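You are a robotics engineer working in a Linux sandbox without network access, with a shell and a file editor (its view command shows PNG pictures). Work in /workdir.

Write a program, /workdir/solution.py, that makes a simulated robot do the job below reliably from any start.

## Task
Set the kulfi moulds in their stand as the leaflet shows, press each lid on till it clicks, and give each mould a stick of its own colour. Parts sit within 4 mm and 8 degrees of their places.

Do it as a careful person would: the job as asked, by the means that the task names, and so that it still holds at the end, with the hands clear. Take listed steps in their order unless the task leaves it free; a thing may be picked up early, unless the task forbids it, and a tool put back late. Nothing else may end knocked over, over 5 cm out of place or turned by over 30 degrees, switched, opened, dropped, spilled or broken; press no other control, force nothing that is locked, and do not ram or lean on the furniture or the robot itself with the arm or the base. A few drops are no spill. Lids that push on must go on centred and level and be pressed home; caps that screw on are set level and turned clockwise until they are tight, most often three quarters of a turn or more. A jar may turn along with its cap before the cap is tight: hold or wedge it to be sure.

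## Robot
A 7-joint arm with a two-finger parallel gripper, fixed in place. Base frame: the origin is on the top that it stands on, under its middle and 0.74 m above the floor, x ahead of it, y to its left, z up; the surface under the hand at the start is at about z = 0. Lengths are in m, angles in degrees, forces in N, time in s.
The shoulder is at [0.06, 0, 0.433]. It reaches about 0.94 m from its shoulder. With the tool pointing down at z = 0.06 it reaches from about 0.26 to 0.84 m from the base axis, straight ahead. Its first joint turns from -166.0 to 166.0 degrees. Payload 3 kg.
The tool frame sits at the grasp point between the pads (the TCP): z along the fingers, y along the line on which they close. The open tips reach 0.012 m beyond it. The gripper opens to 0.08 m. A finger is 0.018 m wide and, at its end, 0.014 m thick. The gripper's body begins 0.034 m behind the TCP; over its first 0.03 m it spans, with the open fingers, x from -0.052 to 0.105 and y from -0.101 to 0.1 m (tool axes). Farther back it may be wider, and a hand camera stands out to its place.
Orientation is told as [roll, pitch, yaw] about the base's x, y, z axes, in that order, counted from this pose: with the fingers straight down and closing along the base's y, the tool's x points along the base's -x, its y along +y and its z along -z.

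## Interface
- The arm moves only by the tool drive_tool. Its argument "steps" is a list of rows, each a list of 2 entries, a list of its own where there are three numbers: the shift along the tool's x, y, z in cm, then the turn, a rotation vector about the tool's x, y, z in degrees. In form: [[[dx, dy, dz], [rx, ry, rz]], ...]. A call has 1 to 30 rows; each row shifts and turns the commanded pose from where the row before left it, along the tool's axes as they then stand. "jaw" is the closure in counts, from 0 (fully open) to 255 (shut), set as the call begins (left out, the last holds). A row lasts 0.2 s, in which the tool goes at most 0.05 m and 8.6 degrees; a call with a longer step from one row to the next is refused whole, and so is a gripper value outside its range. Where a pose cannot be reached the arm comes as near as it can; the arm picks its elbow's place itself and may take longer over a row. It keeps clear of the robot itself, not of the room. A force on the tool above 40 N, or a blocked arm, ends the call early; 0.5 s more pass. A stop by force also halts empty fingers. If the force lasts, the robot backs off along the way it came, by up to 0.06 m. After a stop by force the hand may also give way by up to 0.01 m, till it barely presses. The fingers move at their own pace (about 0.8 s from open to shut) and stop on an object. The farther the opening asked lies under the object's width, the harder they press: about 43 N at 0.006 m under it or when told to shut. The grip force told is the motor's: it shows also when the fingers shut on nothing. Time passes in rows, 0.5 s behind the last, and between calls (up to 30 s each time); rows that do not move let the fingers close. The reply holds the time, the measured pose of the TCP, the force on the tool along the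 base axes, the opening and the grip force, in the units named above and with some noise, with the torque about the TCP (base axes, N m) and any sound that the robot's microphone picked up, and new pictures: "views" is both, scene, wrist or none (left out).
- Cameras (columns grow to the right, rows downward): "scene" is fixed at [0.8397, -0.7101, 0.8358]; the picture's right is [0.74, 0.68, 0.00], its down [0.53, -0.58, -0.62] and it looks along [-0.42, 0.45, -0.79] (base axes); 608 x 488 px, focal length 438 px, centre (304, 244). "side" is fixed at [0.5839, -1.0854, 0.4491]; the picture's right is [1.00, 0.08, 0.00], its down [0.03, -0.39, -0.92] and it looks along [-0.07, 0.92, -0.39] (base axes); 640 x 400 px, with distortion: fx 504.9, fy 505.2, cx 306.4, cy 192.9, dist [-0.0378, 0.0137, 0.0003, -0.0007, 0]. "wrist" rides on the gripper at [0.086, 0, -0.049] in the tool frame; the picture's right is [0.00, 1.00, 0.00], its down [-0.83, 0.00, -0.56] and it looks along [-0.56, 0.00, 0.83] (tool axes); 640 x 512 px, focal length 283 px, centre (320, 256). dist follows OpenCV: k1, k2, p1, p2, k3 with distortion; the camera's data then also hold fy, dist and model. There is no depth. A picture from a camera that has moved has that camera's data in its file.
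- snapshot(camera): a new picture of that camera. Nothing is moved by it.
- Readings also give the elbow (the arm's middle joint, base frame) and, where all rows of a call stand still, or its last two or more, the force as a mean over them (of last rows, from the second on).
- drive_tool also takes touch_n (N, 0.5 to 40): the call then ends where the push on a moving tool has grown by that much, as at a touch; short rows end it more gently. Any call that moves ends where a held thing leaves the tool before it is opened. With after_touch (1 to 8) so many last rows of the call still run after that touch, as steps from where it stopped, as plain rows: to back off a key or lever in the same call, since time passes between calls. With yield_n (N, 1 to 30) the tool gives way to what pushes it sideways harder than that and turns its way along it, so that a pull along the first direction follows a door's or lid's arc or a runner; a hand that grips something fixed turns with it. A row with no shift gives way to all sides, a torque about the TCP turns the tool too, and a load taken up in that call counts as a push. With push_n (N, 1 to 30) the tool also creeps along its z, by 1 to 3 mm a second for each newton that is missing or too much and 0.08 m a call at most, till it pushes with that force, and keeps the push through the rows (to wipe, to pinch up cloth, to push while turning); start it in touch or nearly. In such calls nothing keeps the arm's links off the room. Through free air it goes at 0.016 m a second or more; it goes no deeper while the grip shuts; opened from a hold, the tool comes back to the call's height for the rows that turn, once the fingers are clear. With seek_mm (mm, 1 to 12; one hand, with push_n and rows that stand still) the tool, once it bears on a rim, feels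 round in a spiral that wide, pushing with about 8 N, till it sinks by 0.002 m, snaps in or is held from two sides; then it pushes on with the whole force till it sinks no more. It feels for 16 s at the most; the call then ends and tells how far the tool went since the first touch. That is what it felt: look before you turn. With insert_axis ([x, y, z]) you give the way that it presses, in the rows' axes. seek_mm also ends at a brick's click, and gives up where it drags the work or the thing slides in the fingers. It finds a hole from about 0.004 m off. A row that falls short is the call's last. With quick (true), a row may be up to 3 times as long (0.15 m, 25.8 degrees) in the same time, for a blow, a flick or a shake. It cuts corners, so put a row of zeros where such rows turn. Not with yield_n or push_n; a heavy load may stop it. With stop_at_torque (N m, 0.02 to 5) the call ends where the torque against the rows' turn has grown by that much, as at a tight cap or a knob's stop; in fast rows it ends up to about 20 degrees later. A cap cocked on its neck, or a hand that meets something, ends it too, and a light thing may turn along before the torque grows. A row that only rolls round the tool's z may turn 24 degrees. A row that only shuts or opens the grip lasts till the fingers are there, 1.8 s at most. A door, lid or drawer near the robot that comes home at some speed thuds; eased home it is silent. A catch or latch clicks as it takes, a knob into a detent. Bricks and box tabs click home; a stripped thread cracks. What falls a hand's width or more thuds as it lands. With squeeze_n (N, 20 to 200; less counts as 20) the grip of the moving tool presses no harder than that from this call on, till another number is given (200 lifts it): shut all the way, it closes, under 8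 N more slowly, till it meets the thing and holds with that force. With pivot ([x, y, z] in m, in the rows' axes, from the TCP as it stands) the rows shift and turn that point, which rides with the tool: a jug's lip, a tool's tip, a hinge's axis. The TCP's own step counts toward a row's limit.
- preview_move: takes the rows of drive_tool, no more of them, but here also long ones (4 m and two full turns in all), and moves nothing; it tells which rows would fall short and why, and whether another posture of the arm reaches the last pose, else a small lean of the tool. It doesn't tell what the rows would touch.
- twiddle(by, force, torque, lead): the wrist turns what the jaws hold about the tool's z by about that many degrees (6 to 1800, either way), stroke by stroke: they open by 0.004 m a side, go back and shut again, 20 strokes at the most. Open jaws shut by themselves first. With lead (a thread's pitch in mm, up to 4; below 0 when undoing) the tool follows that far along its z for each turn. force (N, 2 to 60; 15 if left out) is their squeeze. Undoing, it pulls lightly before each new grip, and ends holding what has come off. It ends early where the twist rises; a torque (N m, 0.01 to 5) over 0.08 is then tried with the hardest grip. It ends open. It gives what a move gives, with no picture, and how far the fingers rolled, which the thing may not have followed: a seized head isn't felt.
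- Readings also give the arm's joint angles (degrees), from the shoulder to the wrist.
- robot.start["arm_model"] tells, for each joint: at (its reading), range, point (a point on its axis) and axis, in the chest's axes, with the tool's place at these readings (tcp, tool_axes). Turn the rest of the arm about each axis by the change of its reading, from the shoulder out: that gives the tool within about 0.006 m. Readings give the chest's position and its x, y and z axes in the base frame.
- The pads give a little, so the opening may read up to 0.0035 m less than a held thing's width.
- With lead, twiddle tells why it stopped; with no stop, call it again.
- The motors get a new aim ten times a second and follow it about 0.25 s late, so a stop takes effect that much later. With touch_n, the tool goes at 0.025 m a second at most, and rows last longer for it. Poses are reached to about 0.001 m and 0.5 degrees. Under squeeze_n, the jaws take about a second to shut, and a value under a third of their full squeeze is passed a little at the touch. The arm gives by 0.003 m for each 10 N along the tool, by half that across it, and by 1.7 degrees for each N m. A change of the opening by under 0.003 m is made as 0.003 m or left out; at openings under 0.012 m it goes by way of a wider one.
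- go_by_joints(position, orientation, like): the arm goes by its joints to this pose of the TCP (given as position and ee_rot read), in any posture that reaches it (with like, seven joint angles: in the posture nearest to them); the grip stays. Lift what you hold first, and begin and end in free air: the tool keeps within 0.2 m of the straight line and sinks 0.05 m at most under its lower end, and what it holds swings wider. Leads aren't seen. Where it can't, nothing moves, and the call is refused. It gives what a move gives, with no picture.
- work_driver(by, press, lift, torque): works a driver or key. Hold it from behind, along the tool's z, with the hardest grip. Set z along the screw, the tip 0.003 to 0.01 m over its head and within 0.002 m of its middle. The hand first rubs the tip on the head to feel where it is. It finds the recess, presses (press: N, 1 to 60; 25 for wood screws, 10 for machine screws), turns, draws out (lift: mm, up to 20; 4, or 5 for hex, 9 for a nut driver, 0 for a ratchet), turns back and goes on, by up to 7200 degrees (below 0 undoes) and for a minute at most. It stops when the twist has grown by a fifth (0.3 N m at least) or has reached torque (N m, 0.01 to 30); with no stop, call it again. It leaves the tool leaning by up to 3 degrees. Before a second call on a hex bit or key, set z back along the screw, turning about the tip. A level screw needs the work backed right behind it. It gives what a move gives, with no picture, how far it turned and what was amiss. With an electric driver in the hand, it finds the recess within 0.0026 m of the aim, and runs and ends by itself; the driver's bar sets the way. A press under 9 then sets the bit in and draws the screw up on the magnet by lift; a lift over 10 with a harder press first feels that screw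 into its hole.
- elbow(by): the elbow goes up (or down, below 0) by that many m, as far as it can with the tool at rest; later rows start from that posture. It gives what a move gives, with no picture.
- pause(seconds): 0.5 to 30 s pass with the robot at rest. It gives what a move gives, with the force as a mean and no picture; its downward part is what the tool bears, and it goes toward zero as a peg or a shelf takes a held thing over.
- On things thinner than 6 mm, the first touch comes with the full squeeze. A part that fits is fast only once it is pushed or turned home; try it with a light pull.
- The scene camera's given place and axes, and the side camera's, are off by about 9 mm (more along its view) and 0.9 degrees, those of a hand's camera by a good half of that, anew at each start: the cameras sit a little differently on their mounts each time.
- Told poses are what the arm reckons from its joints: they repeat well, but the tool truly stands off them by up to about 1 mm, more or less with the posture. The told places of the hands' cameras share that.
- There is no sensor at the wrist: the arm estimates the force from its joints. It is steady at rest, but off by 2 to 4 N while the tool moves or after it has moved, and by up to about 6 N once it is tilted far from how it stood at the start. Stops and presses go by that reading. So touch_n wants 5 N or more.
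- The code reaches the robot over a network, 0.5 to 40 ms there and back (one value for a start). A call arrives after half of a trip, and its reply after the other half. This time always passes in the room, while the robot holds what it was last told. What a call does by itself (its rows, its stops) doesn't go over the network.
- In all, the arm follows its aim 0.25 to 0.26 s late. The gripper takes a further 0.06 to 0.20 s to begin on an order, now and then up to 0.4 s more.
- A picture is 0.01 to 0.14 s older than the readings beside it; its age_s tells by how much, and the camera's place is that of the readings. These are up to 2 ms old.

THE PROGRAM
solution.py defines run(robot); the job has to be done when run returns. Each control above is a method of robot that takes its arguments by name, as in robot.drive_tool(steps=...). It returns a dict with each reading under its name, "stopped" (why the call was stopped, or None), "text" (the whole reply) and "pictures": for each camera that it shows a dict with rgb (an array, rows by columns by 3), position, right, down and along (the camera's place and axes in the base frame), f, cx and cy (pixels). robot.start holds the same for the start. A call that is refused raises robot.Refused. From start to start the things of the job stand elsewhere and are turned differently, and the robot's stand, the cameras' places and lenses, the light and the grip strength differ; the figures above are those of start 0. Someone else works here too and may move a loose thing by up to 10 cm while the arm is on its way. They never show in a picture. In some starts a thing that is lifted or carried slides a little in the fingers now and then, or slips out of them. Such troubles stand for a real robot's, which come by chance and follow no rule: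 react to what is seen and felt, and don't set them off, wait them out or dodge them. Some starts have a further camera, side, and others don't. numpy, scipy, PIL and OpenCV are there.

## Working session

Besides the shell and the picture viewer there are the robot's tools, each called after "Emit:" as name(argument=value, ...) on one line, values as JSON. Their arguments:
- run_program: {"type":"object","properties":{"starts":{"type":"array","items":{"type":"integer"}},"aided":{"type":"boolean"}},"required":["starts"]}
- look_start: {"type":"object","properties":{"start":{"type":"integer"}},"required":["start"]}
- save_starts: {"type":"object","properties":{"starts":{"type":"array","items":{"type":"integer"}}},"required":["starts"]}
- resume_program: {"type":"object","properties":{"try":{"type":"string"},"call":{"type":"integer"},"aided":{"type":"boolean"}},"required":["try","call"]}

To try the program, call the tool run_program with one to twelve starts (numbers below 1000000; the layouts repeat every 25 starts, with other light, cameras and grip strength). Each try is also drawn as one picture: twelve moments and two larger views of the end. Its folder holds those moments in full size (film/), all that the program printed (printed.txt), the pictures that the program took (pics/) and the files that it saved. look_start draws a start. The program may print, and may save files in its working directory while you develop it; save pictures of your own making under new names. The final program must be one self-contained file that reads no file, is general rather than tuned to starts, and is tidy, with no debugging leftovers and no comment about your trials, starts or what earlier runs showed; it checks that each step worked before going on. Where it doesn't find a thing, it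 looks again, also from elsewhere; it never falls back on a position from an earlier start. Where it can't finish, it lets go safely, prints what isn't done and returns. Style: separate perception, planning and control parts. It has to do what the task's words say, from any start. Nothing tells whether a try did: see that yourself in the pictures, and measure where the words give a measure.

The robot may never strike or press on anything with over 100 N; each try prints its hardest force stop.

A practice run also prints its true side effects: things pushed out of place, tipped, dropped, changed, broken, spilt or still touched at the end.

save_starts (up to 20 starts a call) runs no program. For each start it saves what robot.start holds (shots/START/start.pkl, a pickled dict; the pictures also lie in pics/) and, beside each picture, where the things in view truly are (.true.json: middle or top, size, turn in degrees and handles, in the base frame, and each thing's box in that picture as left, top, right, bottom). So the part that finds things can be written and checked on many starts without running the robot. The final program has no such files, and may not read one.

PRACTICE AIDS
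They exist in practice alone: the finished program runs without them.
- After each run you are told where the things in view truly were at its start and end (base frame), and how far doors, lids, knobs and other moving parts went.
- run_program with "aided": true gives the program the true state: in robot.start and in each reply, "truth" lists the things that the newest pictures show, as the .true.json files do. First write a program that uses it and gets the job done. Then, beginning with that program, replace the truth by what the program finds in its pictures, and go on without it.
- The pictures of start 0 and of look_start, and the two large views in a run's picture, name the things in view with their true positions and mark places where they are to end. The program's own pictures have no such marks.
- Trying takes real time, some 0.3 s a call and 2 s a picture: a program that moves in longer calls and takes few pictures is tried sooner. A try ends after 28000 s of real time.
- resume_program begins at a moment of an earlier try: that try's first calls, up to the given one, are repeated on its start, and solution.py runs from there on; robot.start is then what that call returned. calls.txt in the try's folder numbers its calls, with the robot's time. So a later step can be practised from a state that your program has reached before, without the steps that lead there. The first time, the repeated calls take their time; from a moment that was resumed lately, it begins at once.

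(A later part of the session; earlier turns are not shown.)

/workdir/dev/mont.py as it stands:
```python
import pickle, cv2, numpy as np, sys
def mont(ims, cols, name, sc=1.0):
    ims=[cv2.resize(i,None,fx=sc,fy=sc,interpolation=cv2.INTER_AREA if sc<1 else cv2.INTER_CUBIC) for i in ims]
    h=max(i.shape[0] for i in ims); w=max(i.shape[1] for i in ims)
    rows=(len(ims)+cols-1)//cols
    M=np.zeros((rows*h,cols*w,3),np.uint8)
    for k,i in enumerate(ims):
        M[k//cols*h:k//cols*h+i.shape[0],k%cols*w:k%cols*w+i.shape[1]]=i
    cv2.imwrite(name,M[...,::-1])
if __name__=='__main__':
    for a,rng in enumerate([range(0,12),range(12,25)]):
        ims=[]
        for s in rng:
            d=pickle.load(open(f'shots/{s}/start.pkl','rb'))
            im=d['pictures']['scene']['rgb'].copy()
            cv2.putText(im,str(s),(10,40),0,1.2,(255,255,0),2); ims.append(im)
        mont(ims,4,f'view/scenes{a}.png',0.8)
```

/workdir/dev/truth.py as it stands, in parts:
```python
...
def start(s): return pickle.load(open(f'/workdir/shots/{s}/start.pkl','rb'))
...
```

View /workdir/view/wrists.png

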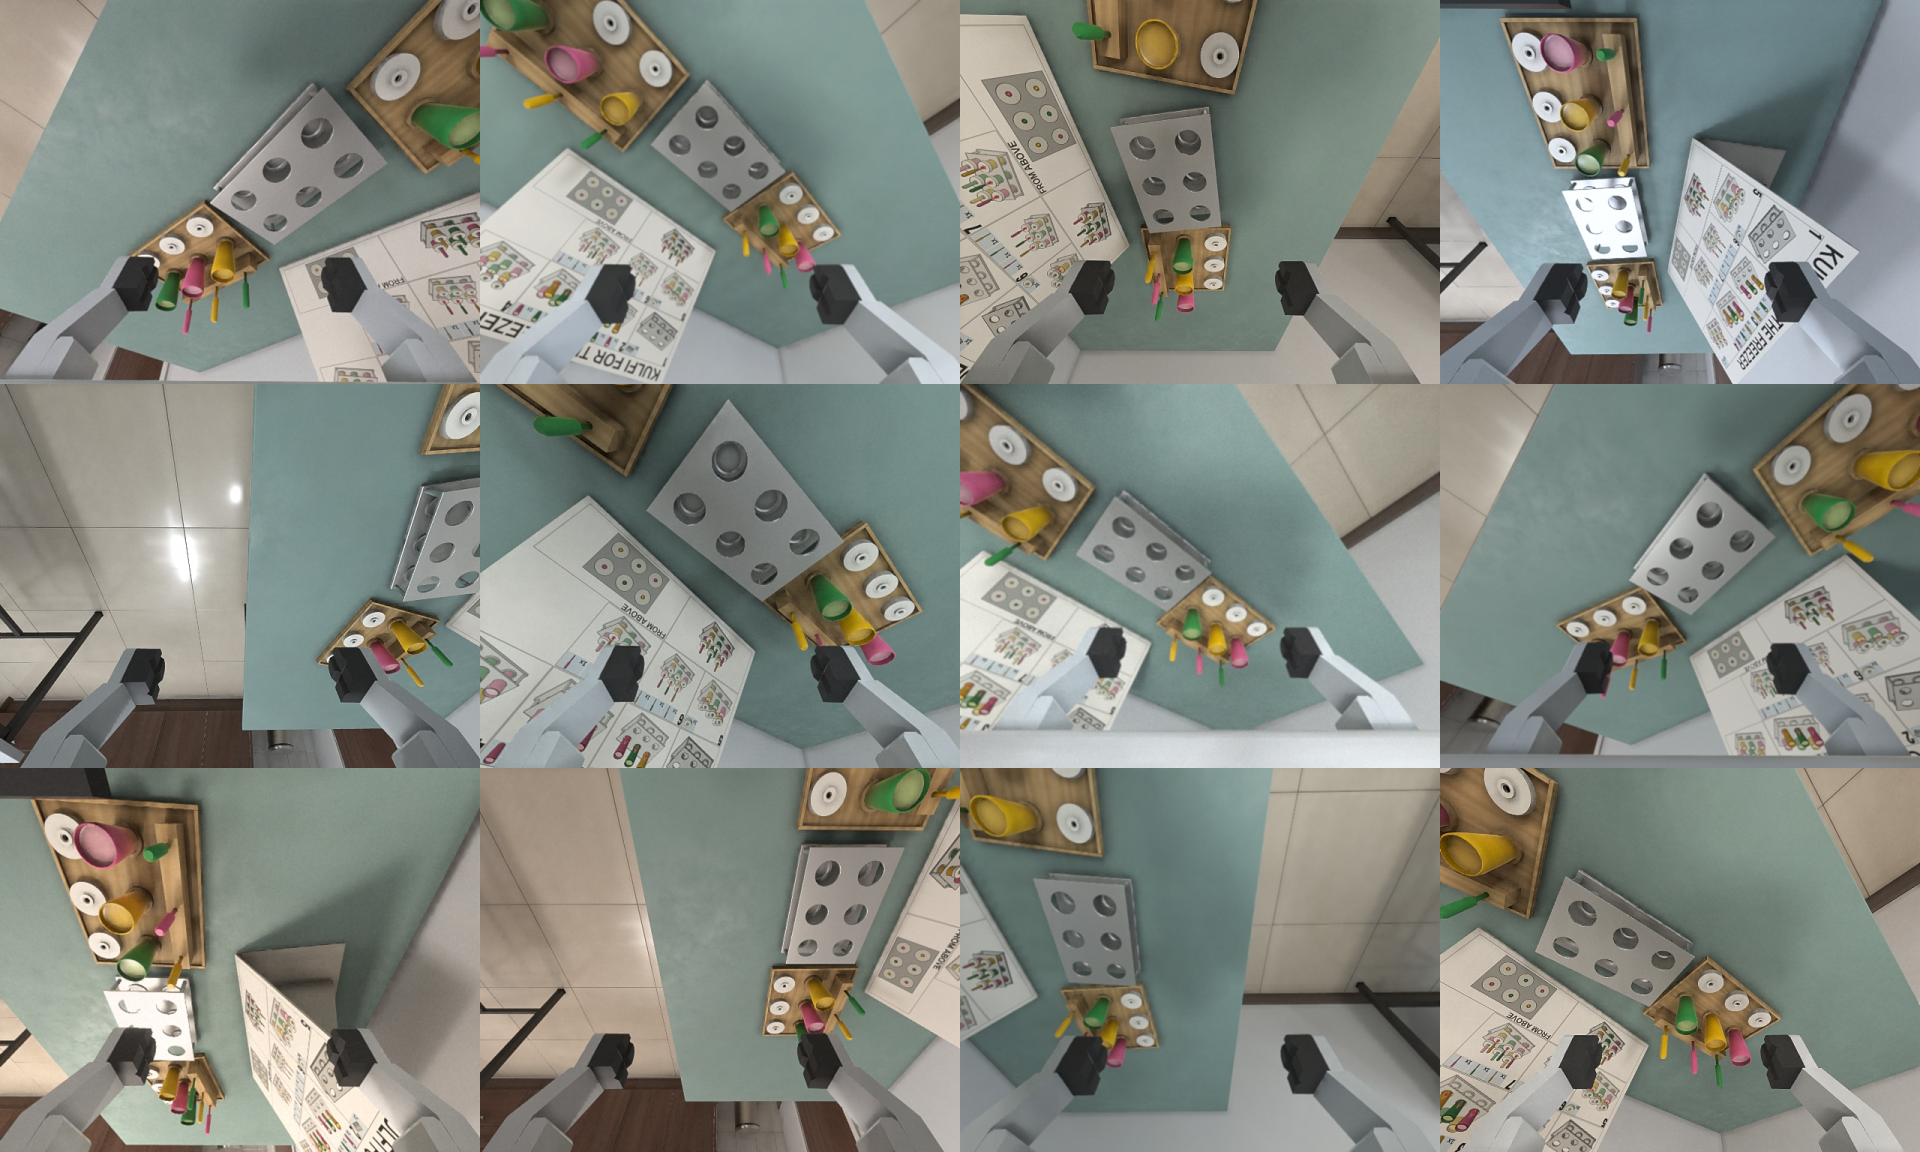

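```bash
cd /workdir; cat > dev/base.py <<'E'
import numpy as np, pickle, cv2
from scipy.spatial.transform import Rotation as Rot
R0=np.diag([-1.,1.,-1.])
def Rz(a): return Rot.from_euler('z',a,degrees=True).as_matrix()
def Ry(a): return Rot.from_euler('y',a,degrees=True).as_matrix()
def Rx(a): return Rot.from_euler('x',a,degrees=True).as_matrix()
def pose_of(r):
    return np.array(r['position'],float), Rot.from_euler('xyz',r['ee_rot'],degrees=True).as_matrix()@R0
def ori(yaw,lean=0.):
    "fingers lean toward heading yaw by lean"
    return Rz(yaw)@Ry(-lean)@R0
def rows_between(p0,R0_,p1,R1,step=0.04,turn=8.0):
    rv=Rot.from_matrix(R0_.T@R1).as_rotvec()
    n=int(max(1,np.ceil(np.linalg.norm(p1-p0)/step),np.ceil(np.degrees(np.linalg.norm(rv))/turn)))
    rows=[];R=R0_
    for i in range(n):
        rows.append([list(map(float,R.T@(p1-p0)/n*100)),list(map(float,np.degrees(rv)/n))])
        R=R@Rot.from_rotvec(rv/n).as_matrix()
    return rows
class Arm:
    def __init__(s,robot):
        s.r=robot; s.last=robot.start
    def pose(s): return pose_of(s.last)
    def go(s,p,R,step=0.04,**kw):
        p0,Ra=s.pose()
        rows=rows_between(p0,Ra,np.array(p,float),R,step)
        while rows:
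            k=dict(kw)
            if len(rows)>30: k.pop('views',None)
            s.last=s.r.drive_tool(steps=rows[:30],**k); rows=rows[30:]
            if s.last['stopped']: print('STOP',s.last['stopped']); break
        return s.last
def look_at(cam,target,up):
    "tool pose that puts the wrist camera at cam looking at target; picture's down toward up"
    al=np.array(target,float)-cam; al/=np.linalg.norm(al)
    dn=np.array(up,float); dn=dn-al*(dn@al); dn/=np.linalg.norm(dn)
    rt=np.cross(dn,al)
    C=np.array([[0,1,0],[-.8285,0,-.56],[-.56,0,.8285]]).T
    R=np.array([rt,dn,al]).T@C.T
    R=Rot.from_matrix(R).as_matrix()
    return np.array(cam)-R@np.array([.086,0,-.049]),R
E
cat > dev/ex1.py <<'E'
def run(robot):
    a=Arm(robot); out=[]
    T=robot.start['truth']
    if isinstance(T,dict): T=T['things']
    st=[t for t in T if t['name']=='kulfi stand'][0]
    c=np.array(st['centre']); yaw=st['yaw']
    u=Rz(yaw)[:,0]; v=Rz(yaw)[:,1]
    sticks=np.mean([t['centre'] for t in T if 'stick' in t['name']],0)
    if (sticks-c)@v<0: u,v=-u,-v
    print('back dir',v,yaw)
    hd=np.degrees(np.arctan2(v[1],v[0]))
    p,R=a.pose(); a.go([p[0],p[1],.36],R)
    a.go(c*[1,1,0]+[0,0,.36],ori(0))
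    def shot(p,R,views='both'):
        r=a.go(p,R,views=views); out.append(r); print(r['text']); print(np.round(p,4))
    shot(c*[1,1,0]+[0,0,.32],ori(hd))
    for du,h,dv,th in [(0,.33,.0,.13),(-.08,.28,.05,.17),(.08,.28,.05,.17),(-.08,.22,.02,.06),(.08,.22,.02,.06)]:
        cam=c*[1,1,0]+u*du+v*dv+[0,0,h]; tg=c*[1,1,0]+u*du+v*.26+[0,0,th+.05]
        shot(*look_at(cam,tg,[0,0,1]),views='wrist')
    out.append(robot.snapshot(camera='side'))
    print(robot.preview_move(steps=[[[0,0,100],[0,0,0]]]))
    pickle.dump(out,open('out.pkl','wb'))
E
cat dev/base.py dev/ex1.py > solution.py
```

```text
(no output)
```

Emit:
run_program(starts=[0,1], aided=true)

```text
start 0: the program ran to its end; ended at 11 s after 10 calls; force stops 0; side effects: none; picture: runs/004_start0/film.png
truly, at the start (base frame, m): kulfi stand middle [0.474, -0.279, 0.024], turned -41.0 degrees; yellow kulfi mould middle [0.323, -0.066, 0.046], turned -38.0 degrees; yellow kulfi stick middle [0.423, -0.065, 0.06], turned -38.0 degrees; green kulfi mould middle [0.385, -0.114, 0.046], turned -38.0 degrees; green kulfi stick middle [0.3, 0.031, 0.06], turned -38.0 degrees; pink kulfi mould middle [0.262, -0.018, 0.046], turned -38.0 degrees; pink kulfi stick middle [0.36, -0.018, 0.06], turned -38.0 degrees; pink kulfi mould middle [0.689, -0.444, 0.046], turned -50.0 degrees; pink kulfi stick middle [0.786, -0.465, 0.06], turned -50.0 degrees; green kulfi mould middle [0.739, -0.504, 0.046], turned -50.0 degrees; green kulfi stick middle [0.686, -0.344, 0.06], turned -50.0 degrees; yellow kulfi mould middle [0.639, -0.384, 0.046], turned -50.0 degrees; yellow kulfi stick middle [0.737, -0.404, 0.06], turned -50.0 degrees; mould lid middle [0.219, -0.074, 0.016], turned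 -38.0 degrees; mould lid middle [0.28, -0.122, 0.016], turned -38.0 degrees; mould lid middle [0.342, -0.169, 0.016], turned -38.0 degrees
truly, at the end (base frame, m): kulfi stand middle [0.474, -0.279, 0.024], turned -41.0 degrees; yellow kulfi mould middle [0.323, -0.066, 0.046], turned -38.0 degrees; yellow kulfi stick middle [0.423, -0.065, 0.06], turned -38.0 degrees; green kulfi mould middle [0.385, -0.114, 0.046], turned -38.0 degrees; green kulfi stick middle [0.3, 0.031, 0.06], turned -38.0 degrees; pink kulfi mould middle [0.262, -0.018, 0.046], turned -38.0 degrees; pink kulfi stick middle [0.36, -0.018, 0.06], turned -38.0 degrees; pink kulfi mould middle [0.689, -0.444, 0.046], turned -50.0 degrees; pink kulfi stick middle [0.786, -0.465, 0.06], turned -50.0 degrees; green kulfi mould middle [0.739, -0.504, 0.046], turned -50.0 degrees; green kulfi stick middle [0.686, -0.344, 0.06], turned -50.0 degrees; yellow kulfi mould middle [0.639, -0.384, 0.046], turned -50.0 degrees; yellow kulfi stick middle [0.737, -0.404, 0.06], turned -50.0 degrees; mould lid middle [0.219, -0.074, 0.016], turned -38.0 degrees; mould lid middle [0.28, -0.122, 0.016], turned -38.0 degrees; mould lid middle [0.342, -0.169, 0.016], turned -38.0 degrees
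t the shoulder); short by 0.56 m and 0.0 degrees; no clear posture reaches the last pose from here)', 'truth': [{'name': 'kulfi stand', 'centre': [0.474, -0.279, 0.024], 'size': [0.21, 0.14, 0.048], 'yaw': -41.0, 'tilt': 0, 'foot_top_z': [0.0, 0.048]}, {'name': 'yellow kulfi mould', 'centre': [0.323, -0.066, 0.046], 'size': [0.042, 0.042, 0.075], 'yaw': -38.0, 'tilt': 0, 'foot_top_z': [0.008, 0.083]}, {'name': 'yellow kulfi stick', 'centre': [0.423, -0.065, 0.06], 'size': [0.012, 0.012, 0.104], 'yaw': -38.0, 'tilt': 1, 'foot_top_z': [0.008, 0.112]}, {'name': 'green kulfi mould', 'centre': [0.385, -0.114, 0.046], 'size': [0.042, 0.042, 0.075], 'yaw': -38.0, 'tilt': 0, 'foot_top_z': [0.008, 0.083]}, {'name': 'green kulfi stick', 'centre': [0.3, 0.031, 0.06], 'size': [0.012, 0.012, 0.104], 'yaw': -38.0, 'tilt': 1, 'foot_top_z': [0.008, 0.112]}, {'name': 'pink kulfi mould', 'centre': [0.262, -0.018, 0.046], 'size': [0.042, 0.042, 0.075], 'yaw': -38.0, 'tilt': 0, 'foot_top_z': [0.008, 0.083]}, {'name': 'pink kulfi stick', 'centre': [0.36, -0.018, 0.06], 'size': [0.012, 0.012, 0.104], 'yaw': -38.0, 'tilt': 0, 'foot_top_z': [0.008, 0.112]}, {'name': 'pink kulfi mould', 'centre': [0.689, -0.444, 0.046], 'size': [0.042, 0.042, 0.075], 'yaw': -50.0, 'tilt': 0, 'foot_top_z': [0.008, 0.083]}, {'name': 'pink kulfi stick', 'centre': [0.786, -0.465, 0.06], 'size': [0.012, 0.012, 0.104], 'yaw': -50.0, 'tilt': 0, 'foot_top_z': [0.008, 0.112]}, {'name': 'green kulfi mould', 'centre': [0.739, -0.504, 0.046], 'size': [0.042, 0.042, 0.075], 'yaw': -50.0, 'tilt': 0, 'foot_top_z': [0.008, 0.083]}, {'name': 'green kulfi stick', 'centre': [0.686, -0.344, 0.06], 'size': [0.012, 0.012, 0.104], 'yaw': -50.0, 'tilt': 1, 'foot_top_z': [0.008, 0.112]}, {'name': 'yellow kulfi mould', 'centre': [0.639,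 -0.384, 0.046], 'size': [0.042, 0.042, 0.075], 'yaw': -50.0, 'tilt': 0, 'foot_top_z': [0.008, 0.083]}, {'name': 'yellow kulfi stick', 'centre': [0.737, -0.404, 0.06], 'size': [0.012, 0.012, 0.104], 'yaw': -50.0, 'tilt': 1, 'foot_top_z': [0.008, 0.112]}, {'name': 'mould lid', 'centre': [0.219, -0.074, 0.016], 'size': [0.049, 0.049, 0.016], 'yaw': -38.0, 'tilt': 0, 'foot_top_z': [0.008, 0.024]}, {'name': 'mould lid', 'centre': [0.28, -0.122, 0.016], 'size': [0.049, 0.049, 0.016], 'yaw': -38.0, 'tilt': 0, 'foot_top_z': [0.008, 0.024]}, {'name': 'mould lid', 'centre': [0.342, -0.169, 0.016], 'size': [0.049, 0.049, 0.016], 'yaw': -38.0, 'tilt': 0, 'foot_top_z': [0.008, 0.024]}], 'pictures': {}}

start 1: the program ran to its end; ended at 12 s after 10 calls; force stops 0; side effects: none; picture: runs/004_start1/film.png
truly, at the start (base frame, m): kulfi stand middle [0.506, 0.234, 0.024], turned -136.0 degrees; yellow kulfi mould middle [0.71, 0.387, 0.046], turned -139.0 degrees; yellow kulfi stick middle [0.692, 0.289, 0.06], turned -139.0 degrees; green kulfi mould middle [0.651, 0.336, 0.046], turned -139.0 degrees; green kulfi stick middle [0.81, 0.391, 0.06], turned -139.0 degrees; pink kulfi mould middle [0.769, 0.438, 0.046], turned -139.0 degrees; pink kulfi stick middle [0.75, 0.341, 0.06], turned -139.0 degrees; pink kulfi mould middle [0.357, 0.028, 0.046], turned -137.0 degrees; pink kulfi stick middle [0.342, -0.07, 0.06], turned -137.0 degrees; green kulfi mould middle [0.3, -0.026, 0.046], turned -137.0 degrees; green kulfi stick middle [0.456, 0.036, 0.06], turned -137.0 degrees; yellow kulfi mould middle [0.414, 0.081, 0.046], turned -137.0 degrees; yellow kulfi stick middle [0.399, -0.018, 0.06], turned -137.0 degrees; mould lid middle [0.723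, 0.491, 0.016], turned -139.0 degrees; mould lid middle [0.664, 0.44, 0.016], turned -139.0 degrees; mould lid middle [0.605, 0.389, 0.016], turned -139.0 degrees
truly, at the end (base frame, m): kulfi stand middle [0.506, 0.234, 0.024], turned -136.0 degrees; yellow kulfi mould middle [0.71, 0.387, 0.046], turned -139.0 degrees; yellow kulfi stick middle [0.692, 0.289, 0.06], turned -139.0 degrees; green kulfi mould middle [0.651, 0.336, 0.046], turned -139.0 degrees; green kulfi stick middle [0.81, 0.391, 0.06], turned -139.0 degrees; pink kulfi mould middle [0.769, 0.438, 0.046], turned -139.0 degrees; pink kulfi stick middle [0.75, 0.341, 0.06], turned -139.0 degrees; pink kulfi mould middle [0.357, 0.028, 0.046], turned -137.0 degrees; pink kulfi stick middle [0.342, -0.07, 0.06], turned -137.0 degrees; green kulfi mould middle [0.3, -0.026, 0.046], turned -137.0 degrees; green kulfi stick middle [0.456, 0.036, 0.06], turned -137.0 degrees; yellow kulfi mould middle [0.414, 0.081, 0.046], turned -137.0 degrees; yellow kulfi stick middle [0.399, -0.018, 0.06], turned -137.0 degrees; mould lid middle [0.723, 0.491, 0.016], turned -139.0 degrees; mould lid middle [0.664, 0.44, 0.016], turned -139.0 degrees; mould lid middle [0.605, 0.389, 0.016], turned -139.0 degrees
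the shoulder); short by 0.509 m and 0.0 degrees; no clear posture reaches the last pose from here)', 'truth': [{'name': 'kulfi stand', 'centre': [0.506, 0.234, 0.024], 'size': [0.21, 0.14, 0.048], 'yaw': -136.0, 'tilt': 0, 'foot_top_z': [0.0, 0.048]}, {'name': 'yellow kulfi mould', 'centre': [0.71, 0.387, 0.046], 'size': [0.042, 0.042, 0.075], 'yaw': -139.0, 'tilt': 0, 'foot_top_z': [0.008, 0.083]}, {'name': 'yellow kulfi stick', 'centre': [0.692, 0.289, 0.06], 'size': [0.012, 0.012, 0.104], 'yaw': -139.0, 'tilt': 1, 'foot_top_z': [0.008, 0.112]}, {'name': 'green kulfi mould', 'centre': [0.651, 0.336, 0.046], 'size': [0.042, 0.042, 0.075], 'yaw': -139.0, 'tilt': 0, 'foot_top_z': [0.008, 0.083]}, {'name': 'green kulfi stick', 'centre': [0.81, 0.391, 0.06], 'size': [0.012, 0.012, 0.104], 'yaw': -139.0, 'tilt': 1, 'foot_top_z': [0.008, 0.112]}, {'name': 'pink kulfi mould', 'centre': [0.769, 0.438, 0.046], 'size': [0.042, 0.042, 0.075], 'yaw': -139.0, 'tilt': 0, 'foot_top_z': [0.008, 0.083]}, {'name': 'pink kulfi stick', 'centre': [0.75, 0.341, 0.06], 'size': [0.012, 0.012, 0.104], 'yaw': -139.0, 'tilt': 0, 'foot_top_z': [0.008, 0.112]}, {'name': 'pink kulfi mould', 'centre': [0.357, 0.028, 0.046], 'size': [0.042, 0.042, 0.075], 'yaw': -137.0, 'tilt': 0, 'foot_top_z': [0.008, 0.083]}, {'name': 'pink kulfi stick', 'centre': [0.342, -0.07, 0.06], 'size': [0.012, 0.012, 0.104], 'yaw': -137.0, 'tilt': 0, 'foot_top_z': [0.008, 0.112]}, {'name': 'green kulfi mould', 'centre': [0.3, -0.026, 0.046], 'size': [0.042, 0.042, 0.075], 'yaw': -137.0, 'tilt': 0, 'foot_top_z': [0.008, 0.083]}, {'name': 'green kulfi stick', 'centre': [0.456, 0.036, 0.06], 'size': [0.012, 0.012, 0.104], 'yaw': -137.0, 'tilt': 1, 'foot_top_z': [0.008, 0.112]}, {'name': 'yellow kulfi mould', 'centre': [0.414, 0.081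, 0.046], 'size': [0.042, 0.042, 0.075], 'yaw': -137.0, 'tilt': 0, 'foot_top_z': [0.008, 0.083]}, {'name': 'yellow kulfi stick', 'centre': [0.399, -0.018, 0.06], 'size': [0.012, 0.012, 0.104], 'yaw': -137.0, 'tilt': 1, 'foot_top_z': [0.008, 0.112]}, {'name': 'mould lid', 'centre': [0.723, 0.491, 0.016], 'size': [0.049, 0.049, 0.016], 'yaw': -139.0, 'tilt': 0, 'foot_top_z': [0.008, 0.024]}, {'name': 'mould lid', 'centre': [0.664, 0.44, 0.016], 'size': [0.049, 0.049, 0.016], 'yaw': -139.0, 'tilt': 0, 'foot_top_z': [0.008, 0.024]}, {'name': 'mould lid', 'centre': [0.605, 0.389, 0.016], 'size': [0.049, 0.049, 0.016], 'yaw': -139.0, 'tilt': 0, 'foot_top_z': [0.008, 0.024]}], 'pictures': {}}
```

```bash
cd /workdir; ls runs/004_start0 runs/004_start0/pics; cat runs/004_start0/calls.txt | cut -c1-200; python3 - <<'E'
import sys,pickle; sys.path.insert(0,'/workdir/dev')
from mont import mont
ims=[]
for s in (0,1):
    o=pickle.load(open(f'/workdir/runs/004_start{s}/out.pkl','rb'))
    ims+=[r['pictures']['wrist']['rgb'][::-1,::-1] for r in o[:6]]
mont(ims[:6],3,'/workdir/view/a.png',1)
mont(ims[6:],3,'/workdir/view/b.png',1)
E
```

```text
runs/004_start0:
calls.txt
film
film.png
out.pkl
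pics
printed.txt
solution.py

runs/004_start0/pics:
000_scene.json
000_scene.png
000_side.json
000_side.png
000_wrist.json
000_wrist.png
003_scene.json
003_scene.png
003_wrist.json
003_wrist.png
004_wrist.json
004_wrist.png
005_wrist.json
005_wrist.png
006_wrist.json
006_wrist.png
007_wrist.json
007_wrist.png
009_wrist.json
009_wrist.png
010_side.json
010_side.png
1 1.3 s drive_tool
2 2.4 s drive_tool
3 4.3 s drive_tool
4 5.7 s drive_tool
5 6.8 s drive_tool
6 8.3 s drive_tool
7 9.9 s drive_tool
8 11.4 s drive_tool
9 11.4 s snapshot
10 11.4 s preview_move
```

View /workdir/view/a.png

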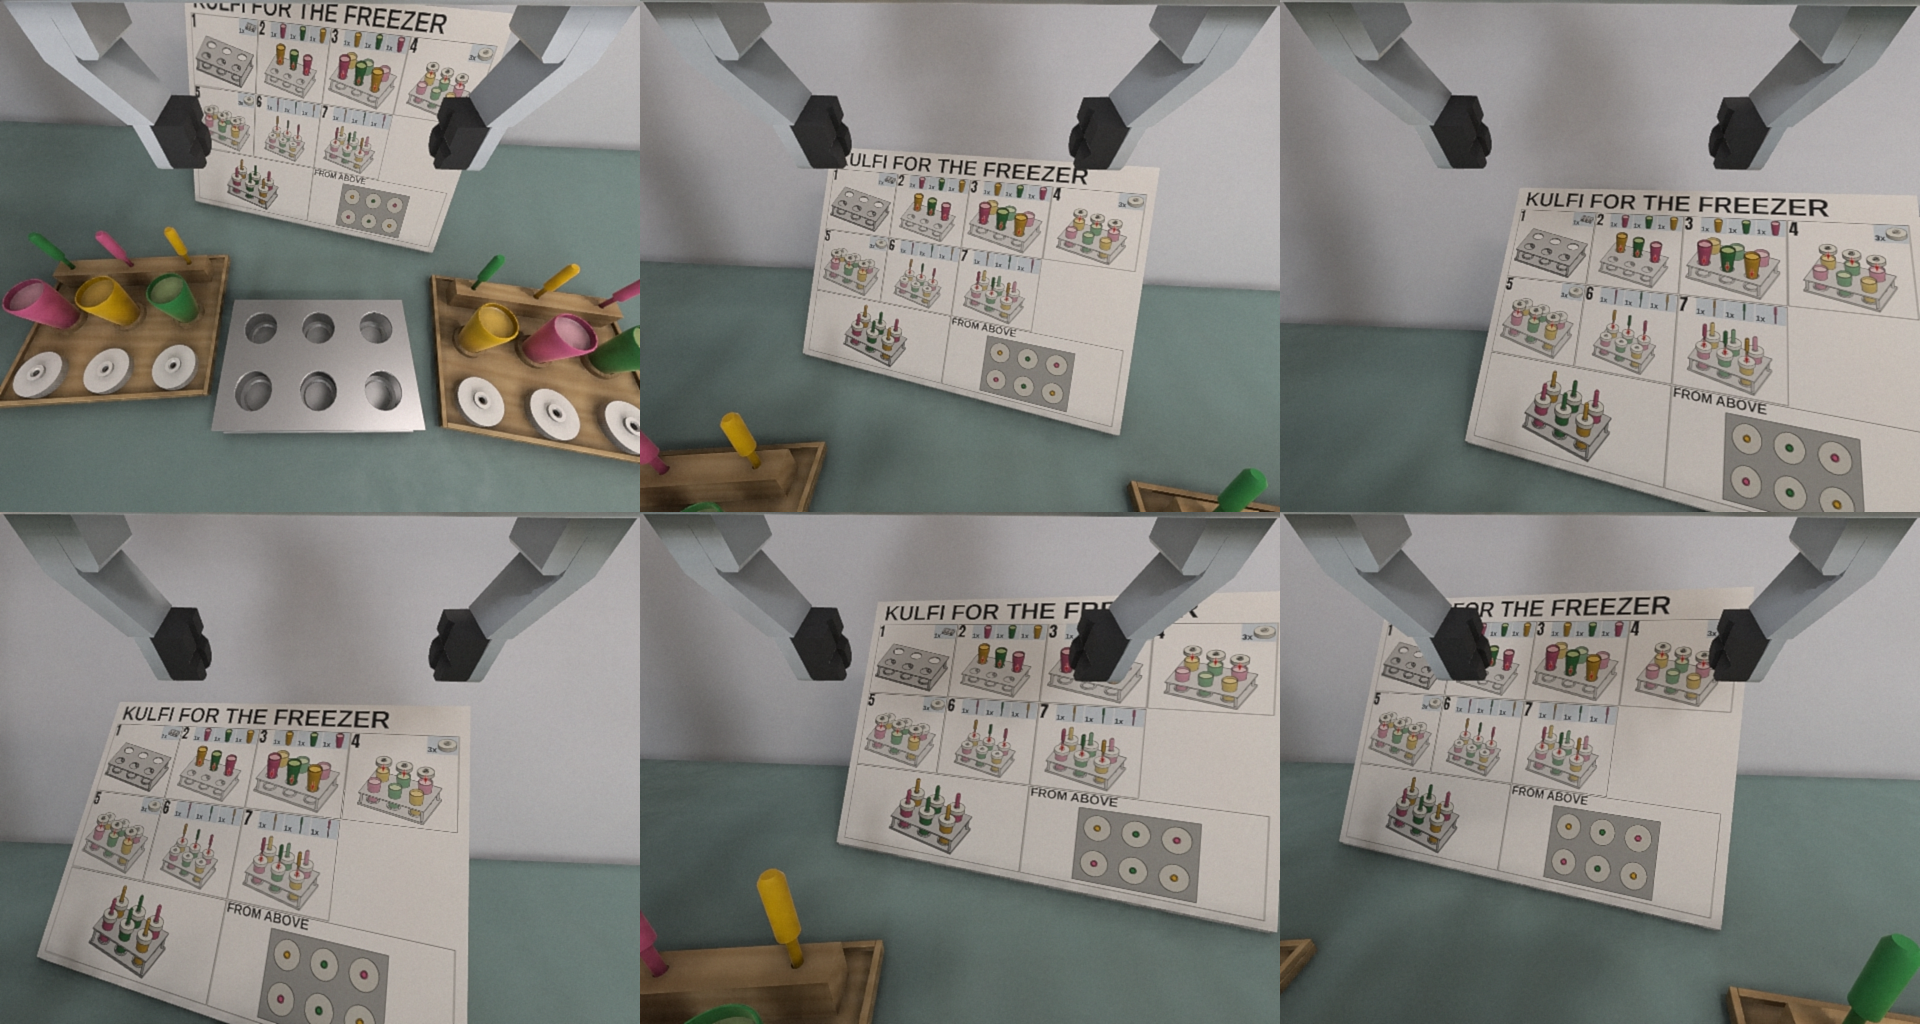

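```bash
cd /workdir; python3 - <<'E'
import sys,pickle; sys.path.insert(0,'/workdir/dev')
from mont import mont
import cv2
o=pickle.load(open(f'/workdir/runs/004_start1/out.pkl','rb'))
ims=[o[i]['pictures']['wrist']['rgb'][::-1,::-1] for i in (0,1)]
mont(ims,2,'/workdir/view/b.png',1.5)
E
```

```text
(no output)
```

View /workdir/view/b.png

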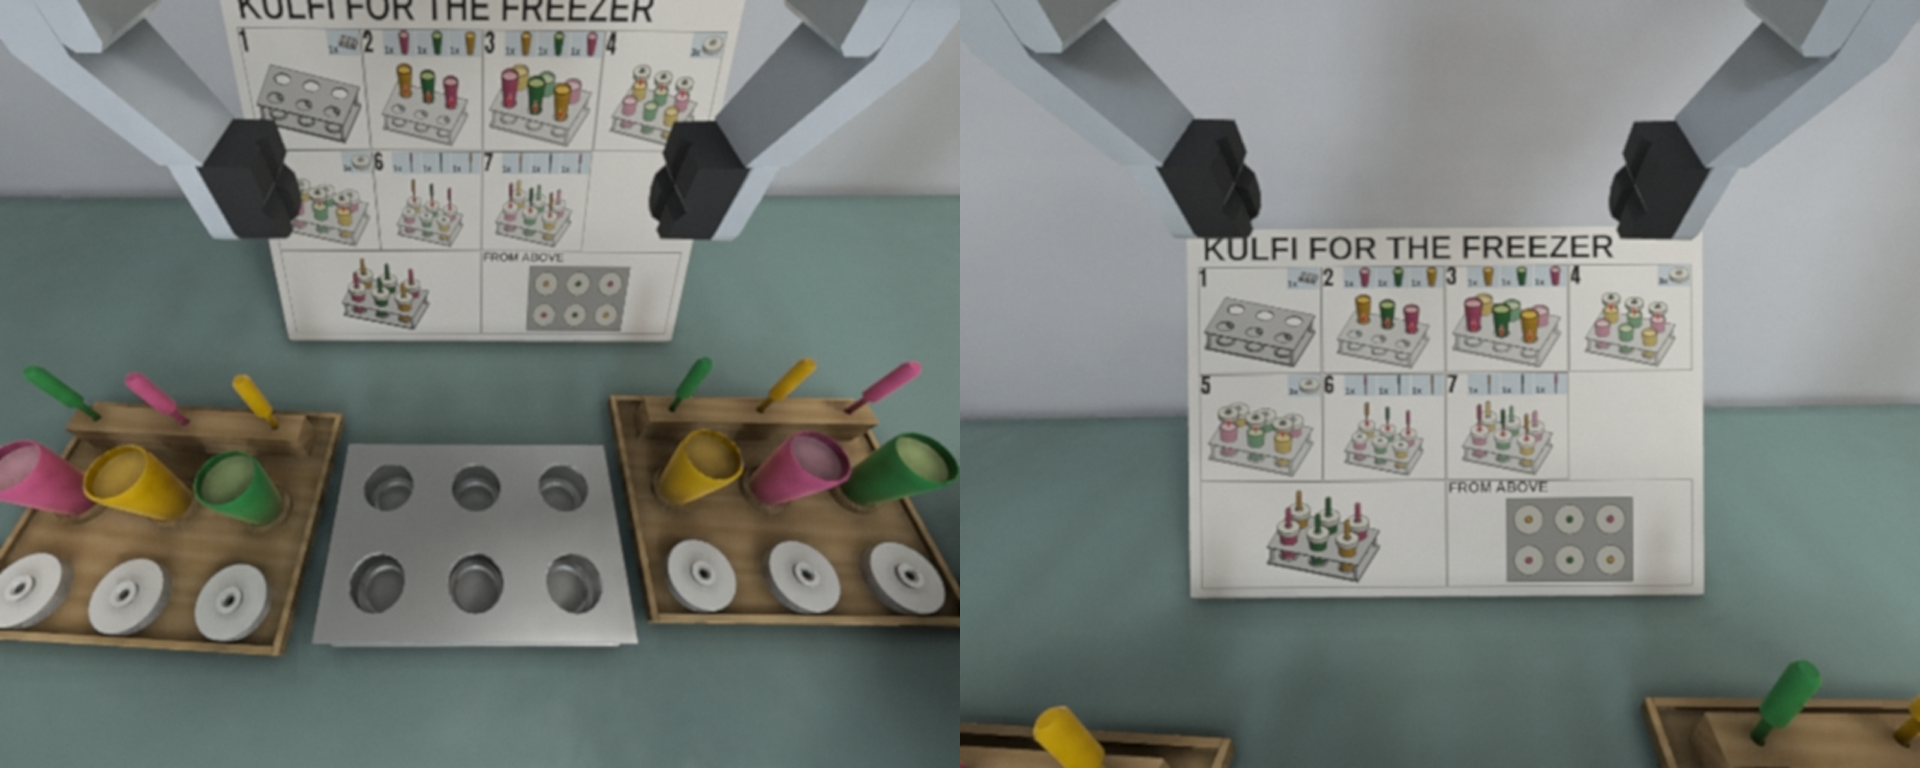

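```bash
cd /workdir; cat > dev/ex2.py <<'E'
def run(robot):
    a=Arm(robot); out=[]
    T=robot.start['truth']
    st=[t for t in T if t['name']=='kulfi stand'][0]
    c=np.array(st['centre'])*[1,1,0]; yaw=st['yaw']
    u=Rz(yaw)[:,0]; v=Rz(yaw)[:,1]
    hd=yaw+90
    p,R=a.pose(); a.go([p[0],p[1],.36],R)
    def shot(p,R,views='both',**k):
        r=a.go(p,R,views=views,**k); out.append(r); return r
    # hand pictures, in front of the side camera
    s=robot.start['pictures']['side']; d=-s['along']*[1,1,0]; d/=np.linalg.norm(d); az=np.degrees(np.arctan2(d[1],d[0]))
    P=s['position']+s['along']*.42; print(P,az)
    P[2]=.24
    a.go([P[0],P[1],.36],ori(az+90))
    for y in (90,180,135,45,0):
        a.go(P,ori(az+y)); r=robot.snapshot(camera='side'); out.append(r)
    a.go([P[0],P[1],.30],ori(hd))
    # near tray close-ups
    t=np.array([.323,-.066,0]); tu=Rz(-38)[:,0]; tv=Rz(-38)[:,1]
    a.go(t+[0,0,.3],ori(hd))
    shot(t+tu*.08-tv*.04+[0,0,.15],ori(hd),'wrist')
    shot(t+tu*.08-tv*.09+[0,0,.06],ori(hd),'wrist')
    shot(t+tu*.08-tv*.09+[0,0,.15],ori(hd),'none')
    shot(t+tu*.1-tv*.05+[0,0,.16],ori(hd,25),'wrist')
    shot(c-v*.02+[0,0,.16],ori(hd),'wrist')
    shot(c+v*.03+[0,0,.16],ori(hd,-20),'wrist')
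    shot(c-v*.15+[0,0,.17],ori(hd,20),'wrist')
    shot(c-v*.15+[0,0,.10],ori(hd,30),'wrist')
    shot(c-v*.15+[0,0,.25],ori(hd,0),'wrist')
    for r in out: r.pop('truth',None)
    pickle.dump(out,open('out.pkl','wb'))
E
cat dev/base.py dev/ex2.py > solution.py
```

```text
(no output)
```

Emit:
run_program(starts=[0], aided=true)

```text
start 0: the program ran to its end; ended at 26 s after 23 calls; force stops 0; side effects: none; picture: runs/005_start0/film.png
truly, at the start (base frame, m): kulfi stand middle [0.474, -0.279, 0.024], turned -41.0 degrees; yellow kulfi mould middle [0.323, -0.066, 0.046], turned -38.0 degrees; yellow kulfi stick middle [0.423, -0.065, 0.06], turned -38.0 degrees; green kulfi mould middle [0.385, -0.114, 0.046], turned -38.0 degrees; green kulfi stick middle [0.3, 0.031, 0.06], turned -38.0 degrees; pink kulfi mould middle [0.262, -0.018, 0.046], turned -38.0 degrees; pink kulfi stick middle [0.36, -0.018, 0.06], turned -38.0 degrees; pink kulfi mould middle [0.689, -0.444, 0.046], turned -50.0 degrees; pink kulfi stick middle [0.786, -0.465, 0.06], turned -50.0 degrees; green kulfi mould middle [0.739, -0.504, 0.046], turned -50.0 degrees; green kulfi stick middle [0.686, -0.344, 0.06], turned -50.0 degrees; yellow kulfi mould middle [0.639, -0.384, 0.046], turned -50.0 degrees; yellow kulfi stick middle [0.737, -0.404, 0.06], turned -50.0 degrees; mould lid middle [0.219, -0.074, 0.016], turned -38.0 degrees; mould lid middle [0.28, -0.122, 0.016], turned -38.0 degrees; mould lid middle [0.342, -0.169, 0.016], turned -38.0 degrees
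truly, at the end (base frame, m): kulfi stand middle [0.474, -0.279, 0.024], turned -41.0 degrees; yellow kulfi mould middle [0.323, -0.066, 0.046], turned -38.0 degrees; yellow kulfi stick middle [0.423, -0.065, 0.06], turned -38.0 degrees; green kulfi mould middle [0.385, -0.114, 0.046], turned -38.0 degrees; green kulfi stick middle [0.3, 0.031, 0.06], turned -38.0 degrees; pink kulfi mould middle [0.262, -0.018, 0.046], turned -38.0 degrees; pink kulfi stick middle [0.36, -0.018, 0.06], turned -38.0 degrees; pink kulfi mould middle [0.689, -0.444, 0.046], turned -50.0 degrees; pink kulfi stick middle [0.786, -0.465, 0.06], turned -50.0 degrees; green kulfi mould middle [0.739, -0.504, 0.046], turned -50.0 degrees; green kulfi stick middle [0.686, -0.344, 0.06], turned -50.0 degrees; yellow kulfi mould middle [0.639, -0.384, 0.046], turned -50.0 degrees; yellow kulfi stick middle [0.737, -0.404, 0.06], turned -50.0 degrees; mould lid middle [0.219, -0.074, 0.016], turned -38.0 degrees; mould lid middle [0.28, -0.122, 0.016], turned -38.0 degrees; mould lid middle [0.342, -0.169, 0.016], turned -38.0 degrees
[ 0.553492 -0.700092  0.284754] -85.48764490553577
```

```bash
cd /workdir; python3 - <<'E'
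import sys,pickle; sys.path.insert(0,'/workdir/dev')
from mont import mont
import cv2
o=pickle.load(open(f'/workdir/runs/005_start0/out.pkl','rb'))
for r in o[:5]: print(r.get('position'),r.get('ee_rot'))
ims=[r['pictures']['side']['rgb'][0:320,130:490] for r in o[:5]]
mont(ims,3,'/workdir/view/a.png',1.7)
ims=[r['pictures']['wrist']['rgb'][::-1,::-1] for r in o[5:] if r['pictures']]
mont([ims[i] for i in (0,1,2,3,4,6)],3,'/workdir/view/b.png',1)
E
```

```text
None None
None None
None None
None None
None None
```

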